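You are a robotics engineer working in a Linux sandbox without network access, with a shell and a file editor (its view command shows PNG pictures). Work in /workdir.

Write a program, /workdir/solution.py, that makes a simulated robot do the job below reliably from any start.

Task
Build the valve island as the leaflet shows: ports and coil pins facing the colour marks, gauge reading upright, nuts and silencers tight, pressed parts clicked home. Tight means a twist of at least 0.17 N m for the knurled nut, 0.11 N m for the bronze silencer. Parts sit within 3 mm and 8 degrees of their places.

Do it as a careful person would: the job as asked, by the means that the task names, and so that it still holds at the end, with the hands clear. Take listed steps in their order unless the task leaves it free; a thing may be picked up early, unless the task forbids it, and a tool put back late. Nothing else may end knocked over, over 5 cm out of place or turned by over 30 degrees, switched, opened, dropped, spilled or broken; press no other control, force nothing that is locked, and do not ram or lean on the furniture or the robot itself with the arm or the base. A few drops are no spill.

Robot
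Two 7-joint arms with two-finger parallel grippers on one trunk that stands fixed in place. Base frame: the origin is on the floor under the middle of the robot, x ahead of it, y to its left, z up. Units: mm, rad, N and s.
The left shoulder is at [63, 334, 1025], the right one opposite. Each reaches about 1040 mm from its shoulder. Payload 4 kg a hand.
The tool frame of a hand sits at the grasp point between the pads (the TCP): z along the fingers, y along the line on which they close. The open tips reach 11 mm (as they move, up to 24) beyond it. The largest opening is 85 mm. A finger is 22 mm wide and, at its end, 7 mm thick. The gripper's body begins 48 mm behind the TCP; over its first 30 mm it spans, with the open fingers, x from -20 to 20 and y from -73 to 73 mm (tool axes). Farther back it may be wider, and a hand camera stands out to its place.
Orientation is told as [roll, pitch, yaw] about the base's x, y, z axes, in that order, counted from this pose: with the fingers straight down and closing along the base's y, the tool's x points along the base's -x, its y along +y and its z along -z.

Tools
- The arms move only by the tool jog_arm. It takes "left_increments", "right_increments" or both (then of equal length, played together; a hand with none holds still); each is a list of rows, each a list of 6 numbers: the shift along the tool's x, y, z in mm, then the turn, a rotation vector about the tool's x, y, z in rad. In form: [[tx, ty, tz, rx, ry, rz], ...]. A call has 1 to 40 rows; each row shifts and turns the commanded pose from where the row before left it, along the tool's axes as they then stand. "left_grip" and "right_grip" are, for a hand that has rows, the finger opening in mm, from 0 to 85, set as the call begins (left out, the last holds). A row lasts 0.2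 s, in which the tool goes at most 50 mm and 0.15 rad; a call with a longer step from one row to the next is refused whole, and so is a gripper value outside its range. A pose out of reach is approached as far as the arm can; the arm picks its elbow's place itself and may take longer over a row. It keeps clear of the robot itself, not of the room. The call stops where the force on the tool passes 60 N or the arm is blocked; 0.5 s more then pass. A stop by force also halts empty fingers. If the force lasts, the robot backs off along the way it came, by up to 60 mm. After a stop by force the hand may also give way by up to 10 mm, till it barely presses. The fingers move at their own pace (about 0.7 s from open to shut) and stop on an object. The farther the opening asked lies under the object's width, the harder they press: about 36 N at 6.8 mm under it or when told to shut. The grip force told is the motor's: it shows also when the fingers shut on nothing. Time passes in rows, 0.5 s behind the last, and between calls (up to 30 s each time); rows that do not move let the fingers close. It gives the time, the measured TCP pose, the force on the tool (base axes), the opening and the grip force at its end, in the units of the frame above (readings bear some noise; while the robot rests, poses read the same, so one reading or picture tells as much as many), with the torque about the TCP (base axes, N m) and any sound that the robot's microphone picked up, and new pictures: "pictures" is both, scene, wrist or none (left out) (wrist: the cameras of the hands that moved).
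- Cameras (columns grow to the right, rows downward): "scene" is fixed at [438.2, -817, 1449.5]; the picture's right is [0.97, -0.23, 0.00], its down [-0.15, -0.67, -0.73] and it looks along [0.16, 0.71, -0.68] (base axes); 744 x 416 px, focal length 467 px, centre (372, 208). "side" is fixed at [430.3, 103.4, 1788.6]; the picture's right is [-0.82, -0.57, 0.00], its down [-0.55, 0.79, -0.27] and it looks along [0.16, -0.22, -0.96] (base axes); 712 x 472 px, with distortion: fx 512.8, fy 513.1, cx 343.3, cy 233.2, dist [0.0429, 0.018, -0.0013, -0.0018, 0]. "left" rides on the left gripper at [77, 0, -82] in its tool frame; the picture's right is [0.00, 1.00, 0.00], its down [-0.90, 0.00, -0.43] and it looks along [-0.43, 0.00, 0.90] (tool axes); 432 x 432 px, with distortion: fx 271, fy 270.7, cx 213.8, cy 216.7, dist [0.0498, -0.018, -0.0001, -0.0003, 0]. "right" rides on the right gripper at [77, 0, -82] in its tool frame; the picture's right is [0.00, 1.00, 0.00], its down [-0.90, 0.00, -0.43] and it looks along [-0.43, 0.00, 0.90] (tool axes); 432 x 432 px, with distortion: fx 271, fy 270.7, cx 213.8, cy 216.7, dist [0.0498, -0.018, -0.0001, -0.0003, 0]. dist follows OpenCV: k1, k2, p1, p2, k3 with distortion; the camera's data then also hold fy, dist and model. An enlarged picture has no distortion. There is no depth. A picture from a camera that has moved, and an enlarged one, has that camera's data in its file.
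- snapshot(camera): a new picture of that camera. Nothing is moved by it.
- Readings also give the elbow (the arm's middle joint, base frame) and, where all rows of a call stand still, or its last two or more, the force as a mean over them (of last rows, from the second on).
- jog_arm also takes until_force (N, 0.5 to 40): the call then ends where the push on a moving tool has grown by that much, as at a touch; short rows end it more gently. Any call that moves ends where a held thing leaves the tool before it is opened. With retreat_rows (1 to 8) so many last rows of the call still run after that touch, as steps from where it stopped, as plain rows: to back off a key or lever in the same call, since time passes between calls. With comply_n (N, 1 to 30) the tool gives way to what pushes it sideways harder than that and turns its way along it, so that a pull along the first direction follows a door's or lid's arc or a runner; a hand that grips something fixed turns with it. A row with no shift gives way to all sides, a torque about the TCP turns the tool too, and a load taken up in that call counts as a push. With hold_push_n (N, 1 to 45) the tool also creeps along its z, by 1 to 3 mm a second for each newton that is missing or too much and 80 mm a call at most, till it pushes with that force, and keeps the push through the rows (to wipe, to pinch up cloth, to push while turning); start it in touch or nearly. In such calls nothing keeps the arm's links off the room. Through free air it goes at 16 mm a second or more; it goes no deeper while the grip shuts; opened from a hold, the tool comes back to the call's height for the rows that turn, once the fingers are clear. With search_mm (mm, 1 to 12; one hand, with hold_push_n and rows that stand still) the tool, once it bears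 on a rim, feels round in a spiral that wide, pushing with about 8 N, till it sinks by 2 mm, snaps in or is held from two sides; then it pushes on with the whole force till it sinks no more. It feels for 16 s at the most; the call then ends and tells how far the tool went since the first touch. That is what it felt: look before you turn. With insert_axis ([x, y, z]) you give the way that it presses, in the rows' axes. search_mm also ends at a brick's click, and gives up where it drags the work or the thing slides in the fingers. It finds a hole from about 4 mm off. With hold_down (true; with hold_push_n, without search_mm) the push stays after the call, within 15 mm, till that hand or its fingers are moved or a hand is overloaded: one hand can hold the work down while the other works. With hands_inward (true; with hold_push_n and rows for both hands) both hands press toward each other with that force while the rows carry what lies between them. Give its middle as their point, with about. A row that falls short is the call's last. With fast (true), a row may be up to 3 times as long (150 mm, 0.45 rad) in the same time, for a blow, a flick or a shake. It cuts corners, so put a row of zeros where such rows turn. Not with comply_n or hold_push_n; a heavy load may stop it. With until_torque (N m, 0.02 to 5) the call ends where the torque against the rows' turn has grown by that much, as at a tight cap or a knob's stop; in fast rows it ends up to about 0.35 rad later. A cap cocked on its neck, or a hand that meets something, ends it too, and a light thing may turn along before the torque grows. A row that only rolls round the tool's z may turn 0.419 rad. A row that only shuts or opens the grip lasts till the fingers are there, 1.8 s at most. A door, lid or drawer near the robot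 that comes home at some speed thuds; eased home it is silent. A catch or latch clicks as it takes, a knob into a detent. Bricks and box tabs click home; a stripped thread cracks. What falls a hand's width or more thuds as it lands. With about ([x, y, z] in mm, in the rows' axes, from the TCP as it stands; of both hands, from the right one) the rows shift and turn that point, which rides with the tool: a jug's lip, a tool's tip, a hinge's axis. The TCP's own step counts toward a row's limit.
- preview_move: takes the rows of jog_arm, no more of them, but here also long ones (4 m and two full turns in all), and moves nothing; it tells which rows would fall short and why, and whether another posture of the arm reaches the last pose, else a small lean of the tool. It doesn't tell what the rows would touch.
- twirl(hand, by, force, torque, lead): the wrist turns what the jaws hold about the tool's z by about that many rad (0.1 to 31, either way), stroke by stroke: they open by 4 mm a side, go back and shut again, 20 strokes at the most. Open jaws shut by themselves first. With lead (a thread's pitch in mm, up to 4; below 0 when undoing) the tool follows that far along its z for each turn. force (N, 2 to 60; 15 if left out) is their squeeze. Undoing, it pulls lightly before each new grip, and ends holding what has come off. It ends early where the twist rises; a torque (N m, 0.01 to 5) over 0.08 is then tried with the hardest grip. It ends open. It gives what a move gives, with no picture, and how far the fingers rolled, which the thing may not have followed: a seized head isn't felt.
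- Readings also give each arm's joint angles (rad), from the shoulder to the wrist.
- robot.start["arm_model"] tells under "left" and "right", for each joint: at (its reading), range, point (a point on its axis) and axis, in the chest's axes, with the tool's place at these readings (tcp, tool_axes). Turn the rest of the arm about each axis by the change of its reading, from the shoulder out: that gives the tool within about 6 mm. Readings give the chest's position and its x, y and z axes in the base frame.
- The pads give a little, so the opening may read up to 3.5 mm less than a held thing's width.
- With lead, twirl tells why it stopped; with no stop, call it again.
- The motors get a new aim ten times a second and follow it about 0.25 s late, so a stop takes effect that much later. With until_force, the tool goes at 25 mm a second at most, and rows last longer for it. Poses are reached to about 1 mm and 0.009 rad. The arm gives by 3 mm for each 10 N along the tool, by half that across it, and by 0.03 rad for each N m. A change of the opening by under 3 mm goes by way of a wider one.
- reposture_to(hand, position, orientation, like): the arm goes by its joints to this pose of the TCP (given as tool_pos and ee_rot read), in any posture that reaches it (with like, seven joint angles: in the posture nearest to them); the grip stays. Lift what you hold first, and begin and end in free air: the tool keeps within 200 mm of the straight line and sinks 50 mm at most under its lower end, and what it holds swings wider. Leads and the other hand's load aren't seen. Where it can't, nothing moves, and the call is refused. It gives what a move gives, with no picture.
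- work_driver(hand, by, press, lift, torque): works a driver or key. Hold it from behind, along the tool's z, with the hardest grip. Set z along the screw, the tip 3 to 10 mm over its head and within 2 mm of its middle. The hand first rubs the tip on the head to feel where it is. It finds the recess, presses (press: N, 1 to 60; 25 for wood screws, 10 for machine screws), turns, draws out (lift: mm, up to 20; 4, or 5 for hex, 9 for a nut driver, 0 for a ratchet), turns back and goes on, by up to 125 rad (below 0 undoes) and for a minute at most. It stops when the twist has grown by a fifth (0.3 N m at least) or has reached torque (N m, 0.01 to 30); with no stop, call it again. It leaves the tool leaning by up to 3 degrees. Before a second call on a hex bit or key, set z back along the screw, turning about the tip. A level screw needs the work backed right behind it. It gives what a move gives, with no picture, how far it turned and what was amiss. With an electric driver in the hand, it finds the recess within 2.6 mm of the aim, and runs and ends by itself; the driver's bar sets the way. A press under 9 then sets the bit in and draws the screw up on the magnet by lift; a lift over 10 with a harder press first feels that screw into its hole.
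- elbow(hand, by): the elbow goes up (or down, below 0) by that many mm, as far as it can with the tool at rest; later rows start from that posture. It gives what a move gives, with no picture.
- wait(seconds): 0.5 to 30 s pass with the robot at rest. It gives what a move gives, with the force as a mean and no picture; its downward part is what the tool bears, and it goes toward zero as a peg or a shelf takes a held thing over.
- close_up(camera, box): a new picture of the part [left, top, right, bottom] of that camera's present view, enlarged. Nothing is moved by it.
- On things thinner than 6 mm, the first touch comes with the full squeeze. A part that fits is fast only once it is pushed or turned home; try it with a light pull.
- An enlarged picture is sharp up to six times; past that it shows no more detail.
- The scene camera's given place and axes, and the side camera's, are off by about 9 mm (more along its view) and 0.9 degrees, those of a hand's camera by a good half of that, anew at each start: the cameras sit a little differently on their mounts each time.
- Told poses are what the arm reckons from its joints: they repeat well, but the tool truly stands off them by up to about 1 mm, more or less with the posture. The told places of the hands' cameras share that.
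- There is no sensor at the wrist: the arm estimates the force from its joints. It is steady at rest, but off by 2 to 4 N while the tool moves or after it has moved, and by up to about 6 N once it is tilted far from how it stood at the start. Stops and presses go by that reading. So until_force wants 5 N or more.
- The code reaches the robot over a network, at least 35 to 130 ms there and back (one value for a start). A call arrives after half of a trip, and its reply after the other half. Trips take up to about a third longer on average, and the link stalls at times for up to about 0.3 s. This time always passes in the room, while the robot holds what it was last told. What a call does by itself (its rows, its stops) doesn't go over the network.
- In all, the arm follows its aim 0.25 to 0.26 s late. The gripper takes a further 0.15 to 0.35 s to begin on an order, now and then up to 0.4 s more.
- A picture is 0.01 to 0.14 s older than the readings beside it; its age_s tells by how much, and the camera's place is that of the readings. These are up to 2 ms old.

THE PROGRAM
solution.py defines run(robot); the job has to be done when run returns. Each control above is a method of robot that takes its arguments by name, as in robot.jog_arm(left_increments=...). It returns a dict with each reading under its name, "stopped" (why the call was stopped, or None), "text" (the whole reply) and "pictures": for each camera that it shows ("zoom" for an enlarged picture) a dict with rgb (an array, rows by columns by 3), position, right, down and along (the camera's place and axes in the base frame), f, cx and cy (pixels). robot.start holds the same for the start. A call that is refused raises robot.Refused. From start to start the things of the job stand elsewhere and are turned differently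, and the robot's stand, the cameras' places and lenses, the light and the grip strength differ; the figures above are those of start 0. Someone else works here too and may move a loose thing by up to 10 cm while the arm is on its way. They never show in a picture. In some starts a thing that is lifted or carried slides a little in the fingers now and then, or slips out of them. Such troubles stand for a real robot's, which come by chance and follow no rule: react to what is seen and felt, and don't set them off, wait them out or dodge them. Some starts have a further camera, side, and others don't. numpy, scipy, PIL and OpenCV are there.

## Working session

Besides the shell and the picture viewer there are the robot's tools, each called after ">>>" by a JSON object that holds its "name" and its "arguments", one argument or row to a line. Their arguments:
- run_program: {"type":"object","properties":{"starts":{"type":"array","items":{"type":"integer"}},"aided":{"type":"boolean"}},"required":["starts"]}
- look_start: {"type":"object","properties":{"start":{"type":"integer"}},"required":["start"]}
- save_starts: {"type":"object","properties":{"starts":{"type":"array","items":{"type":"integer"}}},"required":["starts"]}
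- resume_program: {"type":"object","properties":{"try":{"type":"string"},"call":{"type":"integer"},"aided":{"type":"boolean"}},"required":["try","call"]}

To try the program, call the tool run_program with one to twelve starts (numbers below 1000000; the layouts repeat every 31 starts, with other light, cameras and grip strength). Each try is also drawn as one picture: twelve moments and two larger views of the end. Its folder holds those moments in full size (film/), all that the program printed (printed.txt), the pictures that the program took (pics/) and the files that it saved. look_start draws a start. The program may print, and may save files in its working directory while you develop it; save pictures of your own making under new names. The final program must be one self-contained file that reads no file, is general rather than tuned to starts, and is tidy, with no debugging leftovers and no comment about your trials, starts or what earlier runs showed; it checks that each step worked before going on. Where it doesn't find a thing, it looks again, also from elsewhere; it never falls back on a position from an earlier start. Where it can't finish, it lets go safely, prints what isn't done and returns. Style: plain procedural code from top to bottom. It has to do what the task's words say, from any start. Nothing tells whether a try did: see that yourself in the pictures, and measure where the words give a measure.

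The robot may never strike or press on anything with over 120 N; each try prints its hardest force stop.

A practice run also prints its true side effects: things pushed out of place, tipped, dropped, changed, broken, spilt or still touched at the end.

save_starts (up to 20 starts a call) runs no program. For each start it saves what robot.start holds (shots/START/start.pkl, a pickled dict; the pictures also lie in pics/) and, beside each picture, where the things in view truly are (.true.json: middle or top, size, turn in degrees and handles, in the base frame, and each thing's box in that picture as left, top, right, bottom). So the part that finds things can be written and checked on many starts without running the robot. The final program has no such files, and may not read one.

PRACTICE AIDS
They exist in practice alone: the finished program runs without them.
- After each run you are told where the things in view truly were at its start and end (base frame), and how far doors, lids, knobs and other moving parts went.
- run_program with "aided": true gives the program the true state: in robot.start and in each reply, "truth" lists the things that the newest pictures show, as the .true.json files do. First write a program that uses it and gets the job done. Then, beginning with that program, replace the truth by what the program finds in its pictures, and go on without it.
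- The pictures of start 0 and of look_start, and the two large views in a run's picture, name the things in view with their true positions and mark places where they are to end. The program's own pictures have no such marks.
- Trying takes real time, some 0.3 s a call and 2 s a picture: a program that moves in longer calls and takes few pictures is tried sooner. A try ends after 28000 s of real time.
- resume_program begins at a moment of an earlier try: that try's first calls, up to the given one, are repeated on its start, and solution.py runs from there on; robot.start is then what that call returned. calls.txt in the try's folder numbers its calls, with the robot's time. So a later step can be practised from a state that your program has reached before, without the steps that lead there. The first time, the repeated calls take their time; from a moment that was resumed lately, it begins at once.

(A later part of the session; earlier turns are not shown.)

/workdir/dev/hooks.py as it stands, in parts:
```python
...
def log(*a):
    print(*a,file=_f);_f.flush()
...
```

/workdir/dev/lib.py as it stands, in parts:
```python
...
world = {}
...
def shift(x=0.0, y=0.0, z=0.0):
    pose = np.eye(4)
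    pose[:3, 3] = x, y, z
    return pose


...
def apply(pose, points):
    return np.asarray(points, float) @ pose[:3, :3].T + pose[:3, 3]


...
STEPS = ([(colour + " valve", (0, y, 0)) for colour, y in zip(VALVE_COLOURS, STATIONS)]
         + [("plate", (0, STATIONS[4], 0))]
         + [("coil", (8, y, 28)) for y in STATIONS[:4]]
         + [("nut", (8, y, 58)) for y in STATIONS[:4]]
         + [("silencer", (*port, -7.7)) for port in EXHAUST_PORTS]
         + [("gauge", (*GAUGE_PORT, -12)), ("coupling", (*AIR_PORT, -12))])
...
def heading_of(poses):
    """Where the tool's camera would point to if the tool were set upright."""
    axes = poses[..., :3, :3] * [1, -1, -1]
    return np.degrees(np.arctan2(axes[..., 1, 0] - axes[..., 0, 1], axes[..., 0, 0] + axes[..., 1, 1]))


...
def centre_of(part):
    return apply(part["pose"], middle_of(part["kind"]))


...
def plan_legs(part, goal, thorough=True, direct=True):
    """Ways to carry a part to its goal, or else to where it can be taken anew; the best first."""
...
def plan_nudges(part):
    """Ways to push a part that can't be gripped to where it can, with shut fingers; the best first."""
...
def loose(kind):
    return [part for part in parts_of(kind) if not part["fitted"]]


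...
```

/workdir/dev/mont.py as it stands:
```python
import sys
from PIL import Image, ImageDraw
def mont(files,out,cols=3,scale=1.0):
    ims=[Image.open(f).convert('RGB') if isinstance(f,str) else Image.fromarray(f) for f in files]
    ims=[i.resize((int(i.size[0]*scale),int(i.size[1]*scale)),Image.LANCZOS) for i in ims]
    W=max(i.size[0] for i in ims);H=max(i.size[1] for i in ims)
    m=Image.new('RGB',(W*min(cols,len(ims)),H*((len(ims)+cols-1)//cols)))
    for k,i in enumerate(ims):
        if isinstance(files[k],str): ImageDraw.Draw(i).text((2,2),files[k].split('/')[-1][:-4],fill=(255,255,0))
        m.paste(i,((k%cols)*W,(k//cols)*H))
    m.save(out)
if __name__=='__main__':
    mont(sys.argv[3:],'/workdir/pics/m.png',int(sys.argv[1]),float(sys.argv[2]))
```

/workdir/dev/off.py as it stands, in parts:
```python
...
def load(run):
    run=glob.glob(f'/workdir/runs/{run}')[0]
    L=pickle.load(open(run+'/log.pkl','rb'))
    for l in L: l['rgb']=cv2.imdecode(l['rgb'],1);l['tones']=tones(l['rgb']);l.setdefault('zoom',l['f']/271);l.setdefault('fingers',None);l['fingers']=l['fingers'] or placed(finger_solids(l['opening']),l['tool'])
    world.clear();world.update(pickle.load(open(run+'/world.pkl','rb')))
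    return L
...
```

View /workdir/pics/m.png

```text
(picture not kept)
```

```bash
cd /workdir && cat src/50_finding.py
```

```text
# ---------------------------------------------------------------- finding the things

LEAST_SCORE = 0.22
SURE_SCORE = 0.34


def find_leaflet(pictures):
    """The leaflet's pose: where its white margin stands out most from what is round it."""
    foot = [[[0, y, z] for z in (5, -3)] for y in range(-200, 201, 20)]
    sides = [[[0, side * y, z] for y in (207.5, 212.5)] for side in (-1, 1) for z in range(8, 70, 6)]
    pictures = [picture for picture in pictures if apply(inv(world["bench"]), picture["camera"][:3, 3])[0] > -100]
    best = world["bench"] @ shift(100, -52, -MANIFOLD_HEIGHT)
    for pairs, spans, step in ((foot, (51, 0, 75), 3), (foot + sides, (3, 160, 3), 3),
                               (foot + sides, (6, 6, 12), 3), (foot + sides, (3, 3, 3), 1)):
        xs, ys, angles = (np.arange(-span, span + 1, step) for span in spans)
        poses = [best @ shift(x, y) @ turn("z", angle / 5) for x in xs for y in ys for angle in angles]
        points = np.array([apply(pose @ turn("y", LEAFLET_LEAN), pairs) for pose in poses])
        contrast = np.zeros(len(poses))
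        for picture in pictures:
            inside, outside = (sample(picture["tones"].mean(2), project(picture, points[:, :, k])) for k in (0, 1))
            contrast += np.sum(np.clip(inside - outside, -1, 3) * (inside * outside > 10), 1)
        best = poses[contrast.argmax()]
    return best @ turn("y", LEAFLET_LEAN)


def fixtures():
    return placed([MANIFOLD, BLOCK], world["bench"]) + placed([LEAFLET], world["leaflet"])


def screens_near(point, own=None):
    """What may stand between a camera and a part at this point."""
    near = [part for part in world["parts"] if part is not own and norm(part["pose"][:3, 3] - point) < 130]
    return fixtures() + [body for part in near for body in solids_of(part)[:4]]


def solids_of(part):
    return placed(SOLIDS[part["kind"]], part["pose"])


def colour_maps(picture):
    """For each colour of the parts: 1 where it shows, 0 where not, 1/2 where a fixed thing has it too."""
    bench, leaflet, zoom = world["bench"], world["leaflet"], picture["zoom"]
    fingers = silhouette(picture, picture["fingers"], 7 * zoom)
    pale = silhouette(picture, fixtures() + placed([LEAFLET_FOOT], leaflet), 2 * zoom)
    elsewhere = ~silhouette(picture, placed([BENCH], bench))
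    elsewhere = cv2.dilate(elsewhere.astype(np.uint8), disc(5)) > 0
    printed = silhouette(picture, placed([LEAFLET_PRINT], leaflet))
    marks, rings, gaskets = (silhouette(picture, placed(solids, bench), 2 * zoom) for solids in MANIFOLD_PAINTED)
    known = {"black": marks | gaskets | fingers, "blue": marks | rings}

    rgb = picture["tones"] ** 2
    bare = ~(fingers | pale | elsewhere)
    rgb = rgb / np.median(rgb[bare] if bare.sum() > 2000 else rgb[~fingers], 0) * np.float32([0.96, 1.0, 1.06])
    hue, saturation, value = cv2.split(cv2.cvtColor(rgb, cv2.COLOR_RGB2HSV))
    bare = np.float32(bare & (saturation < 0.25) & (value > 0.7) & (value < 1.8))
    window = (int(91 * zoom),) * 2
    value /= (cv2.blur(value * bare, window) + 0.02) / (cv2.blur(bare, window) + 0.02)
    shows = {"white": (value > 1.22) & (saturation < 0.2),
             "red": (abs(wrapped(hue)) < 16) & (saturation > 0.35),
             "bronze": (hue > 18) & (hue < 40) & (saturation > 0.25),
             "yellow": (hue >= 40) & (hue < 70) & (saturation > 0.2),
             "green": (hue > 110) & (hue < 175) & (saturation > 0.27),
             "blue": (hue > 205) & (hue < 240) & (saturation > 0.35),
             "black": np.clip((0.72 - value) / 0.33, 0, 1.1) * (saturation < 0.3)}
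    known["white"] = pale & ~rimmed_discs(value, picture["f"] / (picture["camera"][2, 3] - BENCH_HEIGHT - 50))
    return {colour: np.float32(mask * np.where(known.get(colour, marks) | printed | elsewhere, 0.5, 1))
            for colour, mask in shows.items()}


def rimmed_discs(value, scale):
    """Where a dark rim parts a pale disc of the dial's size from its surroundings."""
    pale = np.uint8((value > 1.1) & (value > 0.8 * cv2.dilate(value, disc(3))))
    mask = np.zeros_like(pale)
    for contour in cv2.findContours(pale, cv2.RETR_LIST, cv2.CHAIN_APPROX_SIMPLE)[0]:
        hull = cv2.convexHull(contour)
        radius = cv2.minEnclosingCircle(hull)[1]
        if 14 < radius / scale < 24 and cv2.contourArea(hull) > 2.5 * radius ** 2:
            cv2.fillConvexPoly(mask, hull, 1)
    return cv2.dilate(mask, disc(1)) > 0


def settled(kind, pose, level):
    """The pose raised or lowered till the part rests on a level."""
    return shift(z=level - apply(pose, corners_of(SOLIDS[kind]))[:, 2].min()) @ pose


def attitudes(kind, upright, step=12):
    """The ways in which a part can stand, or else lie or lean."""
    if upright:
        tilts = [np.eye(4)]
    elif kind in ROUND:
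        tilts = [turn("y", angle) for angle in ((90, 180) if kind == "nut" else (30, 60, 90, 180))]
    else:
        tilts = [turn("x", 90), turn("x", -90), turn("y", 90)] + [turn("x", 180)] * (kind in ("coil", "plate"))
    return [turn("z", heading) @ tilt for tilt in tilts
            for heading in ([0] if kind in ROUND and abs(tilt[2, 2]) > 0.99 else range(0, 360, step))]


def key_colour(kind, pose):
    return "black" if kind == "gauge" and tilt_of(pose) > 75 else KEY_COLOUR[kind]


def stencil(window, kind, pose):
    """1 where the part shows its key colour and -1 round that, scaled so that a full match sums to 1."""
    mask = np.zeros(window["rgb"].shape[:2], np.uint8)
    for body in sorted(placed(SOLIDS[kind], pose), key=lambda body: body["corners"][:, 2].mean()):
        hull = cv2.convexHull(np.round(16 * project(window, body["corners"])).astype(np.int32))
        cv2.fillConvexPoly(mask, hull, int(body["colour"] == key_colour(kind, pose)), cv2.LINE_8, 4)
    ring = cv2.dilate(mask, np.ones((5, 5), np.uint8)) - mask
    return np.float32(mask / max(mask.sum(), 100) - 0.6 * ring / max(ring.sum(), 1))


def window_on(picture, point, half):
    """A square of the picture round a point, at one pixel to the mm."""
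    f = apply(inv(picture["camera"]), point)[2]
    window = {"camera": picture["camera"], "f": f, "centre": np.zeros(2), "rgb": grid(half, half, 1)}
    window["centre"] = half - project(window, point)
    window["pixels"] = picture["centre"] + (window["rgb"][..., 1::-1] + half - window["centre"]) * picture["f"] / f
    return window


def shows_dial(kind, pose):
    return kind == "gauge" and tilt_of(pose) < 45


def read_needle(picture, pose):
    """The gauge's pose, turned about its stem as its red needle shows."""
    angles = np.radians(np.arange(360))[:, None]
    radii = np.arange(4.0, 13.0, 0.5)
    dial = np.dstack([radii * np.cos(angles), radii * np.sin(angles), np.full((360, len(radii)), DIAL_HEIGHT)])
    redness = (sample(picture["tones"], project(picture, apply(pose, dial))) @ [1, -0.55, -0.55]).mean(1)
    redness = sum(np.roll(redness, step) * (6 - abs(step)) for step in range(-5, 6))
    return pose @ turn("z", redness.argmax() - NEEDLE_HEADING)


def may_stand_in_hole(kind, pose):
    return (kind in STEM_LENGTH and tilt_of(pose) < 45 and pose[2, 3] > BENCH_HEIGHT + 3
            and top_under(pose[:3, 3]) > BENCH_HEIGHT)


def could_rest(part):
    """Whether something bears the part, and its body keeps out of the manifold and the block."""
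    if may_stand_in_hole(part["kind"], part["pose"]):
        return part["level"] > top_under(part["pose"][:3, 3]) - 18
    return part["level"] <= top_under(centre_of(part)) and all(point[2] > top_under(point) for point in core_of(part))


def examine(picture, maps, kind, pose, level, screens, reaches=(4.0, 2.0, 1.0)):
    """Fits a part that rests near this pose, and scores it by its edges and colour."""
    sway = 10 * (kind in ROUND and 10 < tilt_of(pose) < 80)
    sunk = may_stand_in_hole(kind, pose)
    pose, edges, share = fit_edges(picture, SOLIDS[kind], pose, screens, shift(*apply(pose, middle_of(kind))),
                                   [6, 6, 4 * sunk, sway, sway, 12], reaches)
    level = max(pose[2, 3], BENCH_HEIGHT + 4) if sunk else level
    if kind in ROUND:
        heading = np.degrees(np.arctan2(pose[1, 2], pose[0, 2])) if abs(pose[2, 2]) < 0.999 else 0
        pose = shift(*pose[:3, 3]) @ turn("z", heading) @ turn("y", tilt_of(pose))
    pose = settled(kind, pose, level)
    if shows_dial(kind, pose):
        pose = read_needle(picture, pose)
    window = window_on(picture, apply(pose, middle_of(kind)), 45)
    colour = float(np.sum(stencil(window, kind, pose) * sample(maps[key_colour(kind, pose)], window["pixels"])))
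    return {"kind": kind, "pose": pose, "level": level, "score": edges * max(colour, 0), "share": share,
            "range": window["f"], "fitted": False, "edges": edges}


def guesses_for(picture, maps, kind, pixel, level, upright):
    """Poses of a part that match the patch of colour at a pixel, the best first."""
    point = on_level(picture, pixel, level + (middle_of(kind)[2] if upright else 15))
    half = 42 if kind == "plate" or "valve" in kind else 28
    small, large = window_on(picture, point, half), window_on(picture, point, half + 24)
    patches = {colour: sample(maps[colour], large["pixels"]) for colour in maps}
    guesses = []
    for attitude in attitudes(kind, upright):
        pose = settled(kind, attitude, level)
        middle = apply(pose, middle_of(kind))
        pose = shift(*on_level(picture, pixel, middle[2]) - middle) @ pose
        middle = apply(pose, middle_of(kind))
        scores = cv2.matchTemplate(patches[key_colour(kind, pose)], stencil(small, kind, pose), cv2.TM_CCORR)
        _, score, _, corner = cv2.minMaxLoc(scores)
        guesses.append((score, shift(*on_level(large, project(small, middle) + corner, middle[2]) - middle) @ pose))
    guesses.sort(key=lambda guess: -guess[0])
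    return [pose for score, pose in guesses[:12 if upright else 40] if score > max(0.35, 0.75 * guesses[0][0])]


def top_under(point):
    """The level of the manifold, block or bench under a point."""
    return max([BENCH_HEIGHT] + [body["corners"][:, 2].max() for body in fixtures()[:2]
                                 if (body["normals"][:4] @ point < body["offsets"][:4]).all()])


def identify(picture, maps, kinds, pixel, upright):
    """The part that best explains a patch of colour."""
    tops = {top_under(on_level(picture, pixel, BENCH_HEIGHT + height)) for height in (35, 50)} - {BENCH_HEIGHT}
    screens = picture["fingers"] + screens_near(on_level(picture, pixel, BENCH_HEIGHT))
    rough = [examine(picture, maps, kind, pose, level, screens, (3.0,)) for kind in kinds
             for level in {BENCH_HEIGHT, *tops, *(top - upright * STEM_LENGTH.get(kind, 0) for top in tops)}
             for pose in guesses_for(picture, maps, kind, pixel, level, upright)]
    rough = [part for part in rough if part["share"] > 0.5 and could_rest(part)]
    rough.sort(key=lambda part: -part["score"])
    found = [examine(picture, maps, part["kind"], part["pose"], part["level"], screens)
             for part in rough[:4 if upright else 8]]
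    found = [part for part in found if upright or tilt_of(part["pose"]) > 12]
    return max(found, key=lambda part: part["score"], default={"score": 0.0})


def worth(part):
    """How far a sighting can be trusted."""
    return part["score"] * part["share"] / np.sqrt(part["range"])


def take_stock(picture, thorough=True, anew=None):
    """Brings the list of loose parts up to date with what a picture shows.

    Whatever is near the point 'anew' is made out from scratch.
    """
    maps = colour_maps(picture)
    doubted = []
    for part in sorted((part for part in world["parts"] if not part["fitted"]), key=worth):
        screens = picture["fingers"] + screens_near(part["pose"][:3, 3], part)
        if outline(picture, SOLIDS[part["kind"]], part["pose"], screens)[2] > 0.75 * part["share"]:
            seen = {**part, **examine(picture, maps, part["kind"], part["pose"], part["level"], screens)}
            faintly = seen["score"] > LEAST_SCORE or seen["edges"] > 0.4
            if anew is not None and norm(centre_of(part) - anew) < 22:
                forget(part)
                doubted += [seen] * faintly
            elif seen["score"] > SURE_SCORE and seen["edges"] > 0.5:
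                if worth(seen) > 0.9 * worth(part) or norm(centre_of(seen) - centre_of(part)) > 4:
                    part.update(seen)
            elif seen["edges"] < 0.5 and (seen["range"] < 1.3 * part["range"] or seen["score"] < 0.3 * LEAST_SCORE):
                forget(part)
                doubted += [max(part, seen, key=worth)] * faintly
    add_new_parts(picture, maps, thorough)
    for part in doubted:
        rivals = [other for other in world["parts"] if not other["fitted"] and clash(part, other)]
        if all(worth(part) > worth(other) for other in rivals):
            for other in rivals:
                forget(other)
            world["parts"].append(part)
    for kind in SOLIDS:
        ranked = sorted(parts_of(kind), key=lambda part: -part["score"])
        for part in ranked[COUNT[kind]:]:
            if part["score"] < SURE_SCORE:
                forget(part)


def parts_of(kind):
    return [part for part in world["parts"] if part["kind"] == kind]


def add_new_parts(picture, maps, thorough):
    """Explains the patches of colour that no known part accounts for."""
    margin = 4 * picture["zoom"]
    explained = silhouette(picture, [body for part in world["parts"] for body in solids_of(part)], margin)
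    border = np.pad(np.zeros(np.subtract(explained.shape, 24), bool), 12, constant_values=True)
    blind = silhouette(picture, picture["fingers"], 10) | border
    blur = 4 * picture["f"] / (picture["camera"][2, 3] - BENCH_HEIGHT)
    for colour in maps:
        kinds = [kind for kind in SOLIDS if KEY_COLOUR[kind] == colour]
        fresh = maps[colour] ** 2 * ~explained
        seeds = (cv2.GaussianBlur(fresh, (0, 0), blur) - 0.6 * cv2.blur(fresh, (int(14 * blur),) * 2)) * ~blind
        while seeds.max() > 0.35:
            maps[colour][explained] = np.minimum(maps[colour][explained], 0.25)
            pixel = cv2.minMaxLoc(seeds)[3]
            cv2.circle(seeds, pixel, int(5 * blur), 0, -1)
            part = identify(picture, maps, kinds, pixel, True)
            if thorough and part["score"] < 0.45:
                lacking = [kind for kind in kinds + ["gauge"] * (colour == "black")
                           if sum(other["score"] > SURE_SCORE for other in parts_of(kind)) < COUNT[kind]]
                lying = identify(picture, maps, lacking, pixel, False)
                part = lying if lying["score"] > 1.15 * part["score"] else part
            if part["score"] > LEAST_SCORE:
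                world["parts"].append(part)
                explained |= silhouette(picture, solids_of(part), margin)
                seeds[explained] = 0


def centre_of(part):
    return apply(part["pose"], middle_of(part["kind"]))


def core_of(part):
    """A few points well inside a part."""
    return np.array([0.8 * body["corners"].mean(0) + 0.2 * centre_of(part) for body in solids_of(part)[:3]])


def clash(part, other):
    """Whether two sightings take up the same room."""
    return (norm(centre_of(part) - centre_of(other)) < 20
            or norm(core_of(part)[:, None] - core_of(other), axis=2).min() < 11)


def forget(part):
    world["parts"] = [other for other in world["parts"] if other is not part]
```

```bash
cd /workdir && for r in runs/*_start14 runs/*_start76 runs/*_start45 runs/*_start107; do [ -f $r/log.txt ] && { echo $r; grep -E "^>> (nudge|LEG coupling)" $r/log.txt | cut -c1-140; }; done; echo; grep -lE "^>> nudge" runs/0[12][0-9]_*/log.txt; echo; grep -hE "^>> LEG .* w(52|43|69|60|38) " runs/0{19,2?}_*/log.txt | cut -c1-140; cat dev/lib.py
```

```text
runs/007_start14
runs/014_start14
>> nudge 2.17 [ 10.05 -17.29] [ 0.5   0.   -0.87]
>> nudge 2.16 [17.35 -9.95] [ 0.34  0.   -0.94]
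>> nudge 2.17 [19.3   5.23] [ 0.48 -0.13 -0.87]
>> nudge 2.34 [19.33 -5.12] [ 0.48 -0.13 -0.87]
>> nudge 2.57 [19.33 -5.12] [ 0.48 -0.13 -0.87]
>> nudge 3.01 [ 10.05 -17.29] [ 0.71  0.   -0.71]
>> nudge 3.12 [  5.23 -19.3 ] [ 0.68 -0.18 -0.71]
>> nudge 4.9 [  0.06 -20.  ] [ 0.71  0.   -0.71]
>> nudge 7.02 [ -5.12 -19.33] [ 0.68 -0.18 -0.71]
>> nudge 5.37 [  0.06 -20.  ] [ 0.71  0.   -0.71]
runs/015_start14
>> LEG coupling right c23.8 w23 o44/37 34/50>110/-40  [ 915.3  -378.52  751.5 ] tilt90 score0.66
>> LEG coupling right c0.0 w23 o37/37 50/10>30/10  [ 556. -220.  740.] tilt0 score0.34
runs/021_start76
>> nudge 13.2 [-60.     0.01] [ 0.61  0.35 -0.71]
>> nudge 12.25 [-19.32   5.18] [ 0.5   0.5  -0.71]
>> LEG coupling right c16.9 w52 o66/66 51/50>90/10 STAGE [ 853.88 -384.91  751.5 ] tilt90 score0.35
>> LEG coupling right c3.8 w23 o37/37 170/-40>50/50  [592.07  -0.6  751.5 ] tilt90 score0.27

runs/014_start14/log.txt
runs/021_start76/log.txt
runs/028_start110/log.txt
runs/029_start138/log.txt

>> LEG coil right c20.8 w38 o47/52 -39/-30>60/60 STAGE [498.5  -31.57 750.8 ] tilt90 score0.53
>> LEG yellow valve left c24.1 w69 o83/83 10/-30>-90/60 STAGE [594.27 324.98 755.  ] tilt90 score0.48
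>> LEG coil left c17.6 w38 o52/52 168/-40>-90/50 STAGE [ 503.63 -190.82  750.8 ] tilt90 score0.48
>> LEG plate right c3.9 w60 o74/74 -16/10>90/10  [ 538.65 -284.24  740.1 ] tilt0 score0.41
>> LEG coil left c16.7 w38 o52/52 178/-40>-60/50 STAGE [601.77 243.1  750.8 ] tilt90 score0.52
>> LEG coil left c17.1 w38 o52/52 1/30>-60/30 STAGE [705.23 -43.14 740.1 ] tilt0 score0.58
>> LEG coil left c16.9 w38 o52/52 -17/40>-120/40 STAGE [899.9  255.78 740.1 ] tilt0 score0.55
>> LEG silencer right c14.5 w43 o57/57 70/-10>-30/-10 STAGE [ 636.76 -255.99  750.6 ] tilt90 score0.46
>> LEG plate right c5.7 w60 o74/74 -25/40>90/40  [ 895.01 -416.57  740.1 ] tilt0 score0.62
>> LEG coupling right c16.9 w52 o66/66 51/50>90/10 STAGE [ 853.88 -384.91  751.5 ] tilt90 score0.35
>> LEG plate right c19.5 w60 o74/74 67/60>90/-30 STAGE [ 573.52 -451.03  740.1 ] tilt0 score0.70
>> LEG plate right c5.9 w60 o74/74 -90/-40>70/50  [ 646.9  -261.45  755.  ] tilt90 score0.45
>> LEG plate left c25.2 w60 o74/74 70/50>90/-40 STAGE [607.59 220.2  755.8 ] tilt180 score0.56
>> LEG plate right c9.7 w60 o74/74 -90/-40>90/50  [607.79 230.52 755.  ] tilt90 score0.66
>> LEG coil left c17.9 w38 o52/52 1/30>-60/30 STAGE [705.35 -43.31 740.1 ] tilt0 score0.59
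>> LEG plate right c5.7 w60 o74/74 -25/40>90/40  [ 894.68 -414.65  740.1 ] tilt0 score0.56
>> LEG coil left c18.8 w38 o47/52 148/-40>-60/50 STAGE [708.64 190.46 750.8 ] tilt90 score0.56
>> LEG plate right c3.9 w60 o74/74 -16/10>90/10  [ 539.27 -283.37  740.1 ] tilt0 score0.44
>> LEG coil left c17.0 w38 o52/52 1/30>-60/30 STAGE [703.47 -44.7  740.1 ] tilt0 score0.63
>> LEG coil left c16.9 w38 o52/52 -17/40>-120/40 STAGE [899.65 256.86 740.1 ] tilt0 score0.52
>> LEG silencer right c14.4 w43 o57/57 28/-10>150/-10 STAGE [ 560.45 -257.61  750.6 ] tilt90 score0.48
>> LEG coupling right c16.5 w52 o66/66 46/50>90/10 STAGE [ 854.57 -384.12  751.5 ] tilt90 score0.49
"""Builds the valve island: valves and plate, coils, nuts, silencers, then gauge and coupling.

Lengths are in mm. A pose is a 4 x 4 matrix, in the base frame unless said otherwise.
"""
from functools import lru_cache

import cv2
import numpy as np
from numpy.linalg import inv, norm
from scipy.optimize import least_squares
from scipy.spatial.transform import Rotation

HANDS = ("left", "right")
SIDE = {"left": 1, "right": -1}

# All that is known of the robot and the bench; filled in as the job goes on.
world = {}


def note(*a): pass


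# ---------------------------------------------------------------- geometry

def shift(x=0.0, y=0.0, z=0.0):
    pose = np.eye(4)
    pose[:3, 3] = x, y, z
    return pose


def turn(axis, degrees):
    """A turn about the x, y or z axis."""
    i, j = {"x": (1, 2), "y": (2, 0), "z": (0, 1)}[axis]
    c, s = np.cos(np.radians(degrees)), np.sin(np.radians(degrees))
    pose = np.eye(4)
    pose[i, i], pose[i, j], pose[j, i], pose[j, j] = c, -s, s, c
    return pose


def twist(six):
    """A shift and a rotation vector as one pose."""
    pose = shift(*six[:3])
    pose[:3, :3] = cv2.Rodrigues(np.array(six[3:6], float))[0]
    return pose


def untwist(pose):
    return np.r_[pose[:3, 3], Rotation.from_matrix(pose[:3, :3]).as_rotvec()]


def apply(pose, points):
    return np.asarray(points, float) @ pose[:3, :3].T + pose[:3, 3]


def unit(vectors):
    return vectors / np.maximum(norm(vectors, axis=-1, keepdims=True), 1e-9)


def solid(lower, upper, colour, smooth=False):
    """The convex body between two rings of corners, with points sampled along its edges."""
    n = len(lower)
    corners = np.vstack([lower, upper])
    ahead = np.roll(np.arange(n), -1)
    axis = upper.mean(0) - lower.mean(0)
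    normals = unit(np.vstack([np.cross(lower[ahead] - lower, upper - lower), -axis, axis]))
    offsets = np.sum(normals * np.vstack([lower, lower[0], upper[0]]), 1)
    samples = []
    for i, j in enumerate(ahead):
        for a, b, other, soft in ((i, j, n, False), (n + i, n + j, n + 1, False), (j, n + j, j, smooth)):
            edge = corners[b] - corners[a]
            count = int(np.ceil(norm(edge) / 1.5 - 0.2))
            for k in range(count):
                samples.append(np.r_[corners[a] + edge * (k + 0.5) / count, unit(edge),
                                     normals[i], normals[other], soft])
    return {"corners": corners, "normals": normals, "offsets": offsets, "colour": colour,
            "edges": np.array(samples)}


def box(x0, x1, y0, y1, z0, z1, colour=None):
    ring = np.array([[x0, y0, 0], [x1, y0, 0], [x1, y1, 0], [x0, y1, 0]], float)
    return solid(ring + [0, 0, z0], ring + [0, 0, z1], colour)


def drum(r0, r1, z0, z1, colour=None, at=np.eye(4), sides=24):
    """A cylinder or cone about the z axis of the pose 'at'."""
    angles = np.arange(sides) * 2 * np.pi / sides
    ring = np.c_[np.cos(angles), np.sin(angles), np.zeros(sides)]
    return solid(apply(at, ring * r0 + [0, 0, z0]), apply(at, ring * r1 + [0, 0, z1]), colour, sides > 6)


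def placed(solids, pose):
    """The solids' corners and faces once they stand at a pose."""
    result = []
    for body in solids:
        normals = body["normals"] @ pose[:3, :3].T
        result.append({"corners": apply(pose, body["corners"]), "normals": normals,
                       "offsets": body["offsets"] + normals @ pose[:3, 3], "colour": body["colour"]})
    return result


def moved(body, offset):
    """A solid shifted by an offset, edges and all."""
    return {**placed([body], shift(*offset))[0], "edges": body["edges"] + np.r_[offset, np.zeros(10)]}


def corners_of(solids):
    return np.vstack([body["corners"] for body in solids])


def tilt_of(pose):
    return np.degrees(np.arccos(np.clip(pose[..., 2, 2], -1, 1)))


def hidden(points, eye, solids, shrink=0.2):
    """Which points one of the solids hides from the eye."""
    result = np.zeros(len(points), bool)
    for body in solids:
        outside = points @ body["normals"].T - body["offsets"] + shrink
        rate = (eye - points) @ body["normals"].T + 1e-9
        crossing = -outside / rate
        enters = np.where(rate < 0, crossing, 0).max(1)
        leaves = np.where(rate > 0, crossing, 1).min(1)
        result |= enters < leaves
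    return result


# ---------------------------------------------------------------- the things

# The manifold's frame lies on its top at the middle station; x points away from the colour marks.
BENCH_HEIGHT = 740.0
MANIFOLD_HEIGHT = 36.0
STATIONS = (108.0, 54.0, 0.0, -54.0, -108.0)
EXHAUST_PORTS = ((26.0, -162.0), (-26.0, -162.0))
GAUGE_PORT = (26.0, -220.0)
AIR_PORT = (-30.0, -220.0)
VALVE_COLOURS = ("red", "yellow", "green", "blue")


# A part's frame lies under its middle or bore, and is turned like the manifold's once it is fitted.
def valve_solids(colour):
    solids = [box(-30, 30, -15, 15, 0, 9.5), box(-29.7, 29.7, -14.7, 14.7, 9.5, 27.8, colour),
              drum(4.5, 4.5, 28, 58, at=shift(8)), drum(4, 4, 58, 69.5, at=shift(8)),
              drum(3, 3, 27.8, 28, at=shift(-23.3))]
    for side in (-1, 1):
        port = shift(0, 7 * side, 18) @ turn("y", -90)
        solids += [drum(5, 5, 30, 37.3, at=port), drum(5, 5, 37.3, 39.3, at=port),
                   box(-8, 20, 13 * side - 1.2, 13 * side + 1.2, 27.8, 30, colour)]
    return solids


def silencer_solids(collar):
    cone = drum(9.5, 8.5, 17, 42.4, "bronze")
    cone["edges"][cone["edges"][:, 2] > 42, -1] = True       # its top is rounded off
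    return [cone, collar, drum(6.3, 6.3, 0, 8, "yellow")]


SOLIDS = {
    **{colour + " valve": valve_solids(colour) for colour in VALVE_COLOURS},
    "plate": [box(-29.7, 29.7, -14.7, 14.7, 0.3, 15.8, "black"), box(-30, 30, -15, 15, 0, 9.5, "black"),
              drum(2.8, 2.8, -0.1, 0, "black", shift(21)), drum(2.8, 2.8, -0.1, 0, "black", shift(-21))],
    "coil": [box(-16, 12, -10.8, 10.8, 0, 30, "black"), drum(5, 5, 30, 30.1, "black"), drum(5, 5, -0.1, 0, "black"),
             box(-26, -16, -3.2, 3.2, 23.2, 24), box(-26, -16, 5.1, 5.9, 7.7, 14), box(-26, -16, -5.9, -5.1, 7.7, 14)],
    "nut": [drum(11.9, 11.9, 4, 14.2, "yellow"), drum(9.5, 9.5, 0, 4, "yellow"),
            drum(4.3, 4.3, 14.9, 15), drum(4.3, 4.3, -0.1, 0)],
    "silencer": silencer_solids(drum(10.6, 10.6, 8, 17, "yellow")),
    "coupling": [drum(11.5, 11.5, 25.5, 45.3, "blue"), drum(10.2, 10.2, 14, 25.5), drum(5, 5, 0, 14),
                 drum(9, 9, 45.3, 52), drum(5.4, 5.4, 52, 52.1, "blue")],
    "gauge": [drum(19.7, 19.7, 22, 40, "black"), drum(18.1, 18.1, 40, 40.1, "white"), drum(7, 7, 14, 22),
              drum(4, 4, 0, 14)],
}
# From close by it shows how a silencer's hexagon is turned.
CLOSE_SHAPES = {"silencer": [silencer_solids(drum(11.5, 11.5, 8, 17, "yellow", turn("z", spin), 6))
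                             for spin in range(0, 60, 10)]}
KEY_COLOUR = {**{colour + " valve": colour for colour in VALVE_COLOURS}, "plate": "black", "coil": "black",
              "nut": "yellow", "silencer": "bronze", "coupling": "blue", "gauge": "white"}
COUNT = {kind: {"coil": 4, "nut": 4, "silencer": 2}.get(kind, 1) for kind in SOLIDS}
ROUND = ("nut", "silencer", "coupling", "gauge")
# Parts that look much the same either way up, and the turn that takes the one way to the other.
TURNED_OVER = {kind: shift(z=height) @ turn("x", 180) for kind, height in (("plate", 15.8), ("coil", 30), ("nut", 15))}
STEM_LENGTH = {"silencer": 8.0, "coupling": 14.0, "gauge": 14.0}
DIAL_HEIGHT = 40.0
NEEDLE_HEADING = 135.0      # where the gauge's needle rests when its dial reads upright

# What is fixed to the bench, in the manifold's frame.
BENCH = box(-278, 226, -651, 545, -37, -36)
MANIFOLD = box(-52, 52, -250, 135, -36, 0)
BLOCK = box(-48, 67, -432, -317, -36, -16)
SCREW_TABS = [box(24, 46, -265, 151, -36, -31), box(-46, -24, -265, 151, -36, -31), box(-1, 20, -446, -303, -36, -31)]
MANIFOLD_PAINTED = ([box(-53, -43, -121, 121, -14, 0)],
                    [drum(9, 9, 0, 2, at=shift(*port)) for port in (GAUGE_PORT, AIR_PORT)],
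                    [box(-15, 15, station - 9, station + 9, -1, 0) for station in STATIONS])
WALL = box(224, 400, -800, 700, -36, 900)

# The leaflet's frame lies at the middle of its lower edge, its z running up the sheet.
LEAFLET_LEAN = 15.0
LEAFLET = box(0, 3, -210, 210, 0, 303)
LEAFLET_PRINT = box(0, 1, -205, 205, 40, 303)
LEAFLET_FOOT = placed([box(0, 121, -210, 210, 0, 3)], turn("y", -LEAFLET_LEAN))[0]


# The steps of the leaflet, in its order: each part and its place in the manifold's frame.
STEPS = ([(colour + " valve", (0, y, 0)) for colour, y in zip(VALVE_COLOURS, STATIONS)]
         + [("plate", (0, STATIONS[4], 0))]
         + [("coil", (8, y, 28)) for y in STATIONS[:4]]
         + [("nut", (8, y, 58)) for y in STATIONS[:4]]
         + [("silencer", (*port, -7.7)) for port in EXHAUST_PORTS]
         + [("gauge", (*GAUGE_PORT, -12)), ("coupling", (*AIR_PORT, -12))])

# How far above its place a part meets the rim of its pins, stem or port, and how far once it has entered.
ENTRY = {"valve": (8.0, 4.5), "plate": (8.0, 4.5), "coil": (42.0, 30.0), "nut": (12.0, 9.8),
         "silencer": (8.0, 6.8), "gauge": (13.5, 10.5), "coupling": (13.5, 10.5)}

# For screwing: the hand's lean, how far its heading may stray, its opening and fingertip height while rolling,
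# the rounds that it takes, the fingertip height while tightening, and the twist that counts as tight (N m).
THREADS = {"nut": {"lean": 25, "heading": 28, "opening": 26.5, "rolling": 7.5, "rounds": 23,
                   "tightening": 7.0, "twist": 0.17},
           "silencer": {"lean": 16, "heading": 90, "opening": 21.0, "rolling": 27.0, "rounds": 17,
                        "tightening": 13.0, "twist": 0.11}}
STROKE = 36         # degrees that a tightening stroke goes to either side
FIRST_TURN = 40     # degrees that start a thread before the part is let go

# What the manifold's top shows round the places of the parts.
LANDMARKS = ([box(-15, 15, y - 9, y + 9, 0, 0.1) for y in STATIONS]
             + [drum(3, 3, 0.1, 0.2, at=shift(x, y)) for x in (-9, 0, 9) for y in STATIONS]
             + [drum(6.5, 6.5, 0, 0.1, at=shift(*port)) for port in EXHAUST_PORTS]
             + [drum(bore + rim, bore + rim, top - 0.1, top, at=shift(*port))
                for rim, top in ((4.1, 1.4), (0, 1.5)) for port, bore in ((GAUGE_PORT, 4.3), (AIR_PORT, 5.3))])


def middle_of(kind):
    """The middle of a part's coloured body."""
    return next(body for body in SOLIDS[kind] if body["colour"])["corners"].mean(0)


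def fingertip(opening):
    """How far the fingertips reach beyond the TCP."""
    return np.sqrt(57.15 ** 2 - (opening / 2 - 5) ** 2) - 32.8


def slab(half_width, lower, upper):
    """A body of one width between two cuts, each given as (from y, to y, z)."""
    rings = [np.array([[-half_width, y0, z], [half_width, y0, z], [half_width, y1, z], [-half_width, y1, z]], float)
             for y0, y1, z in (lower, upper)]
    return solid(*rings, None)


def finger_solids(opening):
    """Both fingers in the tool's frame: pad, back, knuckle, links and root."""
    tip, y = fingertip(opening), opening / 2
    finger = [box(-11, 11, y, y + 7.3, tip - 38, tip), slab(8, (y, y + 14, tip - 33), (y, y + 12, tip - 9)),
              slab(13.5, (y + 2, y + 28, tip - 44), (y + 2, y + 14, tip - 33)),
              slab(19.5, (5, 21, -77), (y + 1, y + 15, tip - 38)),
              slab(13.5, (40, 73, -78), (y + 14, y + 28, tip - 44)), box(-20, 20, 0, 28, -78, -48)]
    return finger + placed(finger, turn("z", 180))


# The rest of the hand: palm, cable box, camera, the wrist's own camera; and rings round the last link.
HAND_BOXES = [box(-32, 32, -68, 68, -95, -72), box(-56, -37, -20, 20, -118, -82), box(37, 97, -17, 17, -118, -80),
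< truncated lines 307-1724 >
..."""
    costs = np.array([costs + strain(hand, tools, rise).sum(0) + 3 * (hand != present) for hand in HANDS])
    hand, index = np.unravel_index(costs.argmin(), costs.shape)
    return HANDS[hand], index


def press_from_above(hand, stack):
    """Presses with shut fingers on the top of a stack of parts, till the lowest clicks home."""
    corners = corners_of([body for part in stack for body in solids_of(part)])
    top = corners[corners[:, 2] > corners[:, 2].max() - 0.5].mean(0)
    choices = [(heading, lean) for heading in range(-90, 91, 15) for lean in (8, 16, 24)]
    tools = np.array([aimed(top, heading, lean) @ shift(9, 0, -fingertip(0)) for heading, lean in choices])
    map_terrain(parts=[part for part in world["parts"] if not any(part is other for other in stack)])
    hand, index = best_way(tools[None], np.minimum(crowding(tools, 0), 20) + np.array(choices)[:, 1] / 10, hand, 30)
    map_terrain(parts=world["parts"] + [{**part, "pose": shift(z=12) @ part["pose"]} for part in stack])
    make_room_for(hand)
    set_fingers(hand, 0)
    world["clicked"] = False
    if travel(hand, shift(z=25) @ tools[index]):
        free_force = reading(hand, "contact_force")[2]
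        feel_way(hand, [shift(z=-2) @ tools[index]], 6)
        bear_down(hand, tools[index][2, 3] - 5, free_force)
        move(hand, raised(hand, 40), mm=15, within=25)


def press_home(goal, opening):
    """Presses the held part till it clicks: in the grip, or else from above with shut fingers."""
    load = world["load"]
    hand = load["hand"]
    bear_down(hand, (goal @ load["held"])[2, 3] - 2, load["free force"])
    let_go(hand, opening, 80)
    if not world["clicked"]:
        press_from_above(hand, [{"kind": load["kind"], "pose": goal}])


def press_back():
    """Presses home anew what was heard to spring from its seat near the hand."""
    hand, spot = world.pop("sprung")
    fitted = [part for part in world["parts"] if part["fitted"]]
    pressed = [part for part in fitted if part["kind"] not in (*THREADS, "coil")]
    for part in sorted(pressed, key=lambda part: norm(part["pose"][:2, 3] - spot[:2]))[:3]:
        press_from_above(hand, [other for other in fitted if norm(np.subtract(other["place"], part["place"])[:2]) < 12])
        if world["clicked"]:
            return
    world["faults"].append("a part sprang from its seat and did not click home again")


def wrench_pose(seat, thread, heading, height, x=0.0, y=0.0):
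    """The tool round a screwed part, with its fingertips at one of the thread's heights."""
    tips = aimed([3 + x, y, thread[height]], 0, thread["lean"])
    return seat @ turn("z", heading) @ tips @ shift(z=-fingertip(24))


def roll_down(hand, seat, thread, heading, rounds):
    """Spins a part down its thread: each pad in turn strokes past it, as a thumb and a finger would."""
    middle = wrench_pose(seat, thread, heading, "rolling")
    move(hand, middle, mm=10, within=1.0)
    lap = [wrench_pose(seat, thread, heading, "rolling", side * x, -4 * side) for side in (1, -1) for x in (-12, 12)]
    for done in range(0, rounds, 8):
        rows = rows_of([middle, *lap * min(rounds - done, 8), middle])
        jog(hand, still(2) + rows + still(1), thread["opening"])
    set_fingers(hand, 33)


def tighten_once(hand, seat, thread, heading):
    """One stroke with the hardest grip. Gives the twists that the part stood fast against.

    Once it no longer turns along, its corners force the pads apart. The twist is then at its
    height, and is read as what the arm is relieved of on letting go.
    """
    poses = [wrench_pose(seat, thread, heading - angle, "tightening", 1) for angle in range(-STROKE, STROKE + 1, 6)]
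    move(hand, poses[0], within=1.0)
    set_fingers(hand, 0)
    least, twists = reading(hand, "width"), []
    for row in rows_of(poses):
        least = min(least, reading(hand, "width"))
        if least < 15 or jog(hand, [row] + still(1))["stopped"]:
            break
        if reading(hand, "width") > least + 0.55:
            loaded = moment_about(hand, seat)
            note("climb", float(least), float(reading(hand, "width")))
            set_fingers(hand, 33)
            twists.append(loaded - moment_about(hand, seat))
            note("twist", twists[-1])
            if twists[-1] > 1.2 * thread["twist"]:
                return twists
            set_fingers(hand, 0)
            least = reading(hand, "width")
    set_fingers(hand, 33)
    return twists


def moment_about(hand, seat):
    arm = tool_pose(hand)[:3, 3] - seat[:3, 3]
    return reading(hand, "moment")[2] + np.cross(arm / 1000, reading(hand, "contact_force"))[2]


def screw_home(hand, thread, seat):
    """Spins a started part down its thread and tightens it. Gives the twist that it stood."""
    headings = np.arange(-90, 91, 10)
    sweeps = np.array([[wrench_pose(seat, thread, heading + angle, "tightening") for heading in headings]
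                       for angle in (-STROKE, 0, STROKE)])
    costs = sum(np.minimum(crowding(poses, 33), 20) for poses in sweeps) + (headings / thread["heading"]) ** 4
    worker, index = best_way(sweeps, costs, hand, 0)
    hand, heading, seat = worker, headings[index], world["manifold"][worker] @ inv(world["manifold"][hand]) @ seat
    ready = wrench_pose(seat, thread, heading, "rolling")
    make_room_for(hand)
    if not (can_reach(hand, [shift(z=35) @ ready, ready]) and travel(hand, shift(z=35) @ ready, 33)
            and move(hand, ready, mm=20)):
        raise RuntimeError("the fingers could not get round a part to screw it down")
    twists, latest = [], []
    for rounds in (thread["rounds"], 3, 3, 3, 0, 6, 0, 12, 0):
        if rounds and not latest:
            roll_down(hand, seat, thread, heading, rounds)
        latest = tighten_once(hand, seat, thread, heading)
        twists += latest
        if max(twists, default=0) > 1.2 * thread["twist"] or len(twists) > 5:
            break
    move(hand, raised(hand, 50))
    return max(twists, default=0)


def start_thread(hand, seat):
    """Turns the held part into its thread and lets go of it."""
    start = tool_pose(hand)
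    jog(hand, rows_of([seat @ turn("z", -angle) @ inv(seat) @ start for angle in np.linspace(0, FIRST_TURN, 7)]))
    ease_off(hand, world["load"]["free force"])
    let_go(hand, 33, 30)


def sits_right(picture, kind, goal, own=None):
    """A part's pose near its goal, or None if it isn't there; and whether that is close enough."""
    middle = apply(goal, middle_of(kind))
    spin = 0 if kind in ROUND else 5
    pose, edges, _ = fit_edges(picture, SOLIDS[kind], goal, picture["fingers"] + screens_near(middle, own),
                               shift(*middle), [2, 2, 1, 1, 1, spin], (3.0, 2.0, 1.0))
    pose = read_needle(picture, pose) if kind == "gauge" else pose
    error = untwist(inv(goal) @ pose)
    note("sits", kind, edges, error[:3], np.degrees(error[3:]))
    return (pose, norm(error[:3]) < 3 and np.degrees(norm(error[3:])) < 6) if edges > 0.35 else (None, False)


def fit_load(place, opening):
    """Fits the held part at its place, lets go and looks at it. Tells whether it is on the island."""
    hand, kind = world["load"]["hand"], world["load"]["kind"]
    goal = lead_in(place)
    if goal is None:
        return False
    if kind in THREADS:
        start_thread(hand, goal)
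        fast = screw_home(hand, THREADS[kind], goal) >= THREADS[kind]["twist"]
    elif kind == "coil":
        fast = False
        ease_off(hand, world["load"]["free force"])
        let_go(hand, opening, 50)
    else:
        press_home(goal, opening)
        fast = world["clicked"]
    hand = working_hand()
    picture = look_at(hand, apply(goal, middle_of(kind)), heading_of(tool_pose(hand)), 180, 55)
    pose, right = sits_right(picture, kind, goal)
    if pose is None and not fast:
        return False
    if kind in THREADS and not fast:
        world["faults"].append(f"a {kind} did not stand the twist asked for")
    elif not (right if kind == "coil" else fast):
        add_part(kind, pose, False)
        return False
    add_part(kind, world["bench"] @ shift(*place), True)["place"] = place
    return True


# ---------------------------------------------------------------- the job

def loose(kind):
    return [part for part in parts_of(kind) if not part["fitted"]]


def loose_near(kind, spot):
    near = [part for part in loose(kind) if norm(centre_of(part) - spot) < 40]
    return min(near, key=lambda part: norm(centre_of(part) - spot), default=None)


def choose_part(kind, goal):
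    """The loose part of a kind that is easiest to bring to the goal."""
    def effort(part):
        legs = plan_legs(part, goal, thorough=False)
        return (legs[0]["cost"] if legs else 20) + 8 * part.get("misses", 0) + 10 * (part["score"] < SURE_SCORE)

    return loose(kind)[0] if len(loose(kind)) == 1 else min(loose(kind), key=effort)


def fetch(part, goal, direct=True):
    """Looks closely at a loose part and picks it up. Gives the plan that it followed, or None."""
    kind, spot, way_up, misses = part["kind"], centre_of(part), part["pose"][:3, 2], part.get("misses", 0)
    legs = plan_legs(part, goal, thorough=False)
    hand = legs[0]["hand"] if legs else HANDS[int(spot[1] < 0)]
    heading = heading_of(legs[0]["from"]) if legs else bearing(hand, spot)
    take_stock(look_at(hand, spot, heading + (0, 40, -40)[misses % 3], own=part))
    spot = centre_of(loose_near(kind, spot) or part)
    take_stock(photograph(hand, spot, 70), anew=spot)
    part = loose_near(kind, spot)
    if part is None:
        return None
    if kind in TURNED_OVER and part["pose"][:3, 2] @ way_up < -0.5:
        part["pose"] = part["pose"] @ TURNED_OVER[kind]
    part["misses"] = misses + 1
    legs = plan_legs(part, goal, direct=direct)
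    skipped = 2 * max(misses - 1, 0)
    for leg in (legs[skipped:] + legs[:skipped])[:15]:
        hand = leg["hand"]
        make_room_for(hand)
        if can_reach(hand, [shift(z=70) @ leg["from"], leg["from"], shift(z=70) @ leg["from"],
                            shift(z=60) @ leg["to"], leg["to"]]):
            note("leg", kind, leg, part)
            return leg if pick_up(part, leg) else None
    nudge(part)
    return None


def clear_hand():
    """Stands a part that is still held on the bench; looks for one that has slipped out."""
    load = world["load"]
    hand, kind = load["hand"], load["kind"]
    if reading(hand, "width") > 4:
        map_terrain()
        spot = min(free_spots(), key=lambda spot: norm(spot - tool_pose(hand)[:2, 3]))
        load["grasp"] = {**load["grasp"], "width": float(reading(hand, "width"))}
        rests = attitudes(kind, True) + [rest for rest in attitudes(kind, False) if tilt_of(rest) > 80]
        rest = max((rest @ spin for rest in rests for spin in symmetries(kind, FINGERS_DOWN)),
                   key=lambda rest: np.sum(rest[:3, :3] * load_pose()[:3, :3]))
        put_down(settled(kind, shift(*spot) @ rest, BENCH_HEIGHT), load["grasp"]["width"] + 14)
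    if world["load"] and reading(hand, "width") > 4:
        raise RuntimeError(f"the {kind} could not be carried on")
    if world["load"]:
        world["load"] = None
        below = np.r_[apply(tool_pose(hand), [0, 0, 15])[:2], BENCH_HEIGHT + 15]
        move(hand, raised(hand, max(900 - tool_pose(hand)[2, 3], 0)), within=25)
        take_stock(look_at(hand, below, bearing(hand, below), 280))


def gets_hemmed_in(part):
    """Whether the parts that are fitted before it would leave the hand much less room to take it."""
    if abs(apply(inv(world["bench"]), centre_of(part))[0]) > 130:
        return False
    last = max(index for index, (kind, _) in enumerate(STEPS) if kind == part["kind"])
    costs = []
    for steps in (STEPS[:last], []):
        map_terrain(parts=[{"kind": kind, "pose": world["bench"] @ shift(*place)} for kind, place in steps])
        costs.append(stances(part["kind"], part["pose"])["cost"].min())
        if costs[0] < 7:
            return False
    return costs[0] > costs[1] + 3


def bring_forward():
    """Stands such parts in the open as the growing island would put out of reach."""
    for _ in range(6):
        part = next(filter(gets_hemmed_in, world["parts"]), None)
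        if part is None:
            break
        leg = fetch(part, world["bench"] @ shift(*dict(STEPS)[part["kind"]]), direct=False)
        if leg:
            put_down(leg["end"], leg["release"])
        if world["load"]:
            clear_hand()
    map_terrain()


def do_step(kind, place):
    """Brings one part to its place and fits it, trying anew after any mishap."""
    goal, searches = world["bench"] @ shift(*place), 0
    for _ in range(12):
        while not loose(kind):
            if searches == 3:
                raise RuntimeError(f"no loose {kind} was found")
            searches += 1
            search_bench(kind)
        leg = fetch(choose_part(kind, goal), goal)
        if leg is None:
            continue
        if not leg["last"]:
            put_down(leg["end"], leg["release"])
        elif fit_load(place, leg["release"]):
            return
        if world["load"]:
            clear_hand()
    raise RuntimeError(f"the {kind} could not be fitted")


def inspect():
    """Looks the finished island over once more, and notes the parts that are not at their places."""
    for hand, y in (("left", 81), ("left", -27), ("right", -170)):
        manifold = world["manifold"][hand]
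        picture = look_at(hand, apply(manifold, [0, y, 30]), 0, 200, 100)
        for part in world["parts"]:
            if part["fitted"] and abs(part["place"][1] - y) < 65:
                if not sits_right(picture, part["kind"], manifold @ shift(*part["place"]), part)[1]:
                    world["faults"].append(f"a {part['kind']} was not seen to sit right")


def withdraw():
    """Stands on the bench whatever is still held, and takes both hands clear."""
    for action in [clear_hand] * bool(world["load"]) + [lambda: park("left"), lambda: park("right")]:
        try:
            action()
        except Exception as trouble:
            print(f"While withdrawing: {trouble}.")


def run(robot):
    world.clear()
    world.update({"robot": robot, "reading": robot.start, "lens": robot.start["pictures"], "manifold": {},
                  "mount error": {hand: np.eye(4) for hand in HANDS}, "parts": [], "load": None, "searches": 0,
                  "clicked": False, "faults": []})
    steps = list(STEPS)
    try:
        get_bearings()
        bring_forward()
        while steps:
            do_step(*steps[0])
            steps.pop(0)
            if "sprung" in world:
                press_back()
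        inspect()
    except Exception as trouble:
        world["faults"].append(str(trouble))
    if steps:
        world["faults"].append("still to be fitted: " + ", ".join(kind for kind, _ in steps))
    withdraw()
    print("Not done: " + "; ".join(world["faults"]) + "." if world["faults"] else "The valve island is built.")
```

```bash
cd /workdir
cat > dev/tn.py <<'E'
import sys;sys.path.insert(0,'/workdir/dev')
from off import *
def setup(run,pic):
    L=pickle.load(open(f'/workdir/runs/{run}/log.pkl','rb'))
    world.clear();world.update(pickle.loads(L[pic]['state']))
def hl(T): return f"{heading_of(T):.0f} z{T[:3,2]}"
def show(part,n=6):
    goal=world['bench']@shift(*dict(STEPS)[part['kind']])
    print(part['kind'],centre_of(part),part['pose'][:3,2])
    t=time.time();legs=plan_legs(part,goal);print(' legs',len(legs),round(time.time()-t,1),[(round(l['cost'],1),l['grasp']['width'],l['opening'],hl(l['from'])) for l in legs[:2]])
    t=time.time();N=plan_nudges(part);print(' nudges',len(N),round(time.time()-t,1))
    for p in N[:n]: print('   ',round(p['cost'],1),p['hand'],p['push'][:2,3],p['from'][:3,3],hl(p['from']))
if __name__=='__main__':
    for pic in (110,112,119):
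        setup('029_start138',pic)
        if pic==110: print(world['bench'][:3,3],apply(world['leaflet'],[[0,-210,0],[0,-210,303]]))
        show(loose('coupling')[0])
E
python3 dev/tn.py
```

```text
[718.6  -75.58 775.79] [[ 824.39 -354.34  739.79]
 [ 902.76 -351.27 1032.47]]
coupling [ 881.73 -381.33  751.5 ] [-1.   -0.07 -0.  ]
 legs 3 8.4 [(np.float64(29.8), 23, np.float64(44.5), '34 z[ 0.63  0.43 -0.64]'), (np.float64(29.8), 23, np.float64(44.5), '34 z[ 0.63  0.43 -0.64]')]
 nudges 3 1.7
    12.6 right [-40.    -0.03] [ 916.64 -400.84  770.06] -90 z[ 0.61  0.35 -0.71]
    14.7 right [ 28.3  -28.26] [ 839.5  -378.82  770.06] 45 z[ 0.5   0.5  -0.71]
    15.9 right [-57.97  15.49] [ 909.83 -409.06  770.06] -105 z[ 0.68  0.18 -0.71]
coupling [ 842.82 -365.03  751.5 ] [-0.87  0.5  -0.  ]
 legs 0 1.8 []
 nudges 1 1.9
    11.7 right [-19.32   5.16] [ 878.57 -389.87  770.06] -15 z[ 0.5   0.5  -0.71]
coupling [ 841.6  -358.72  751.5 ] [-0.21  0.98  0.  ]
 legs 0 1.5 []
 nudges 0 1.6
```

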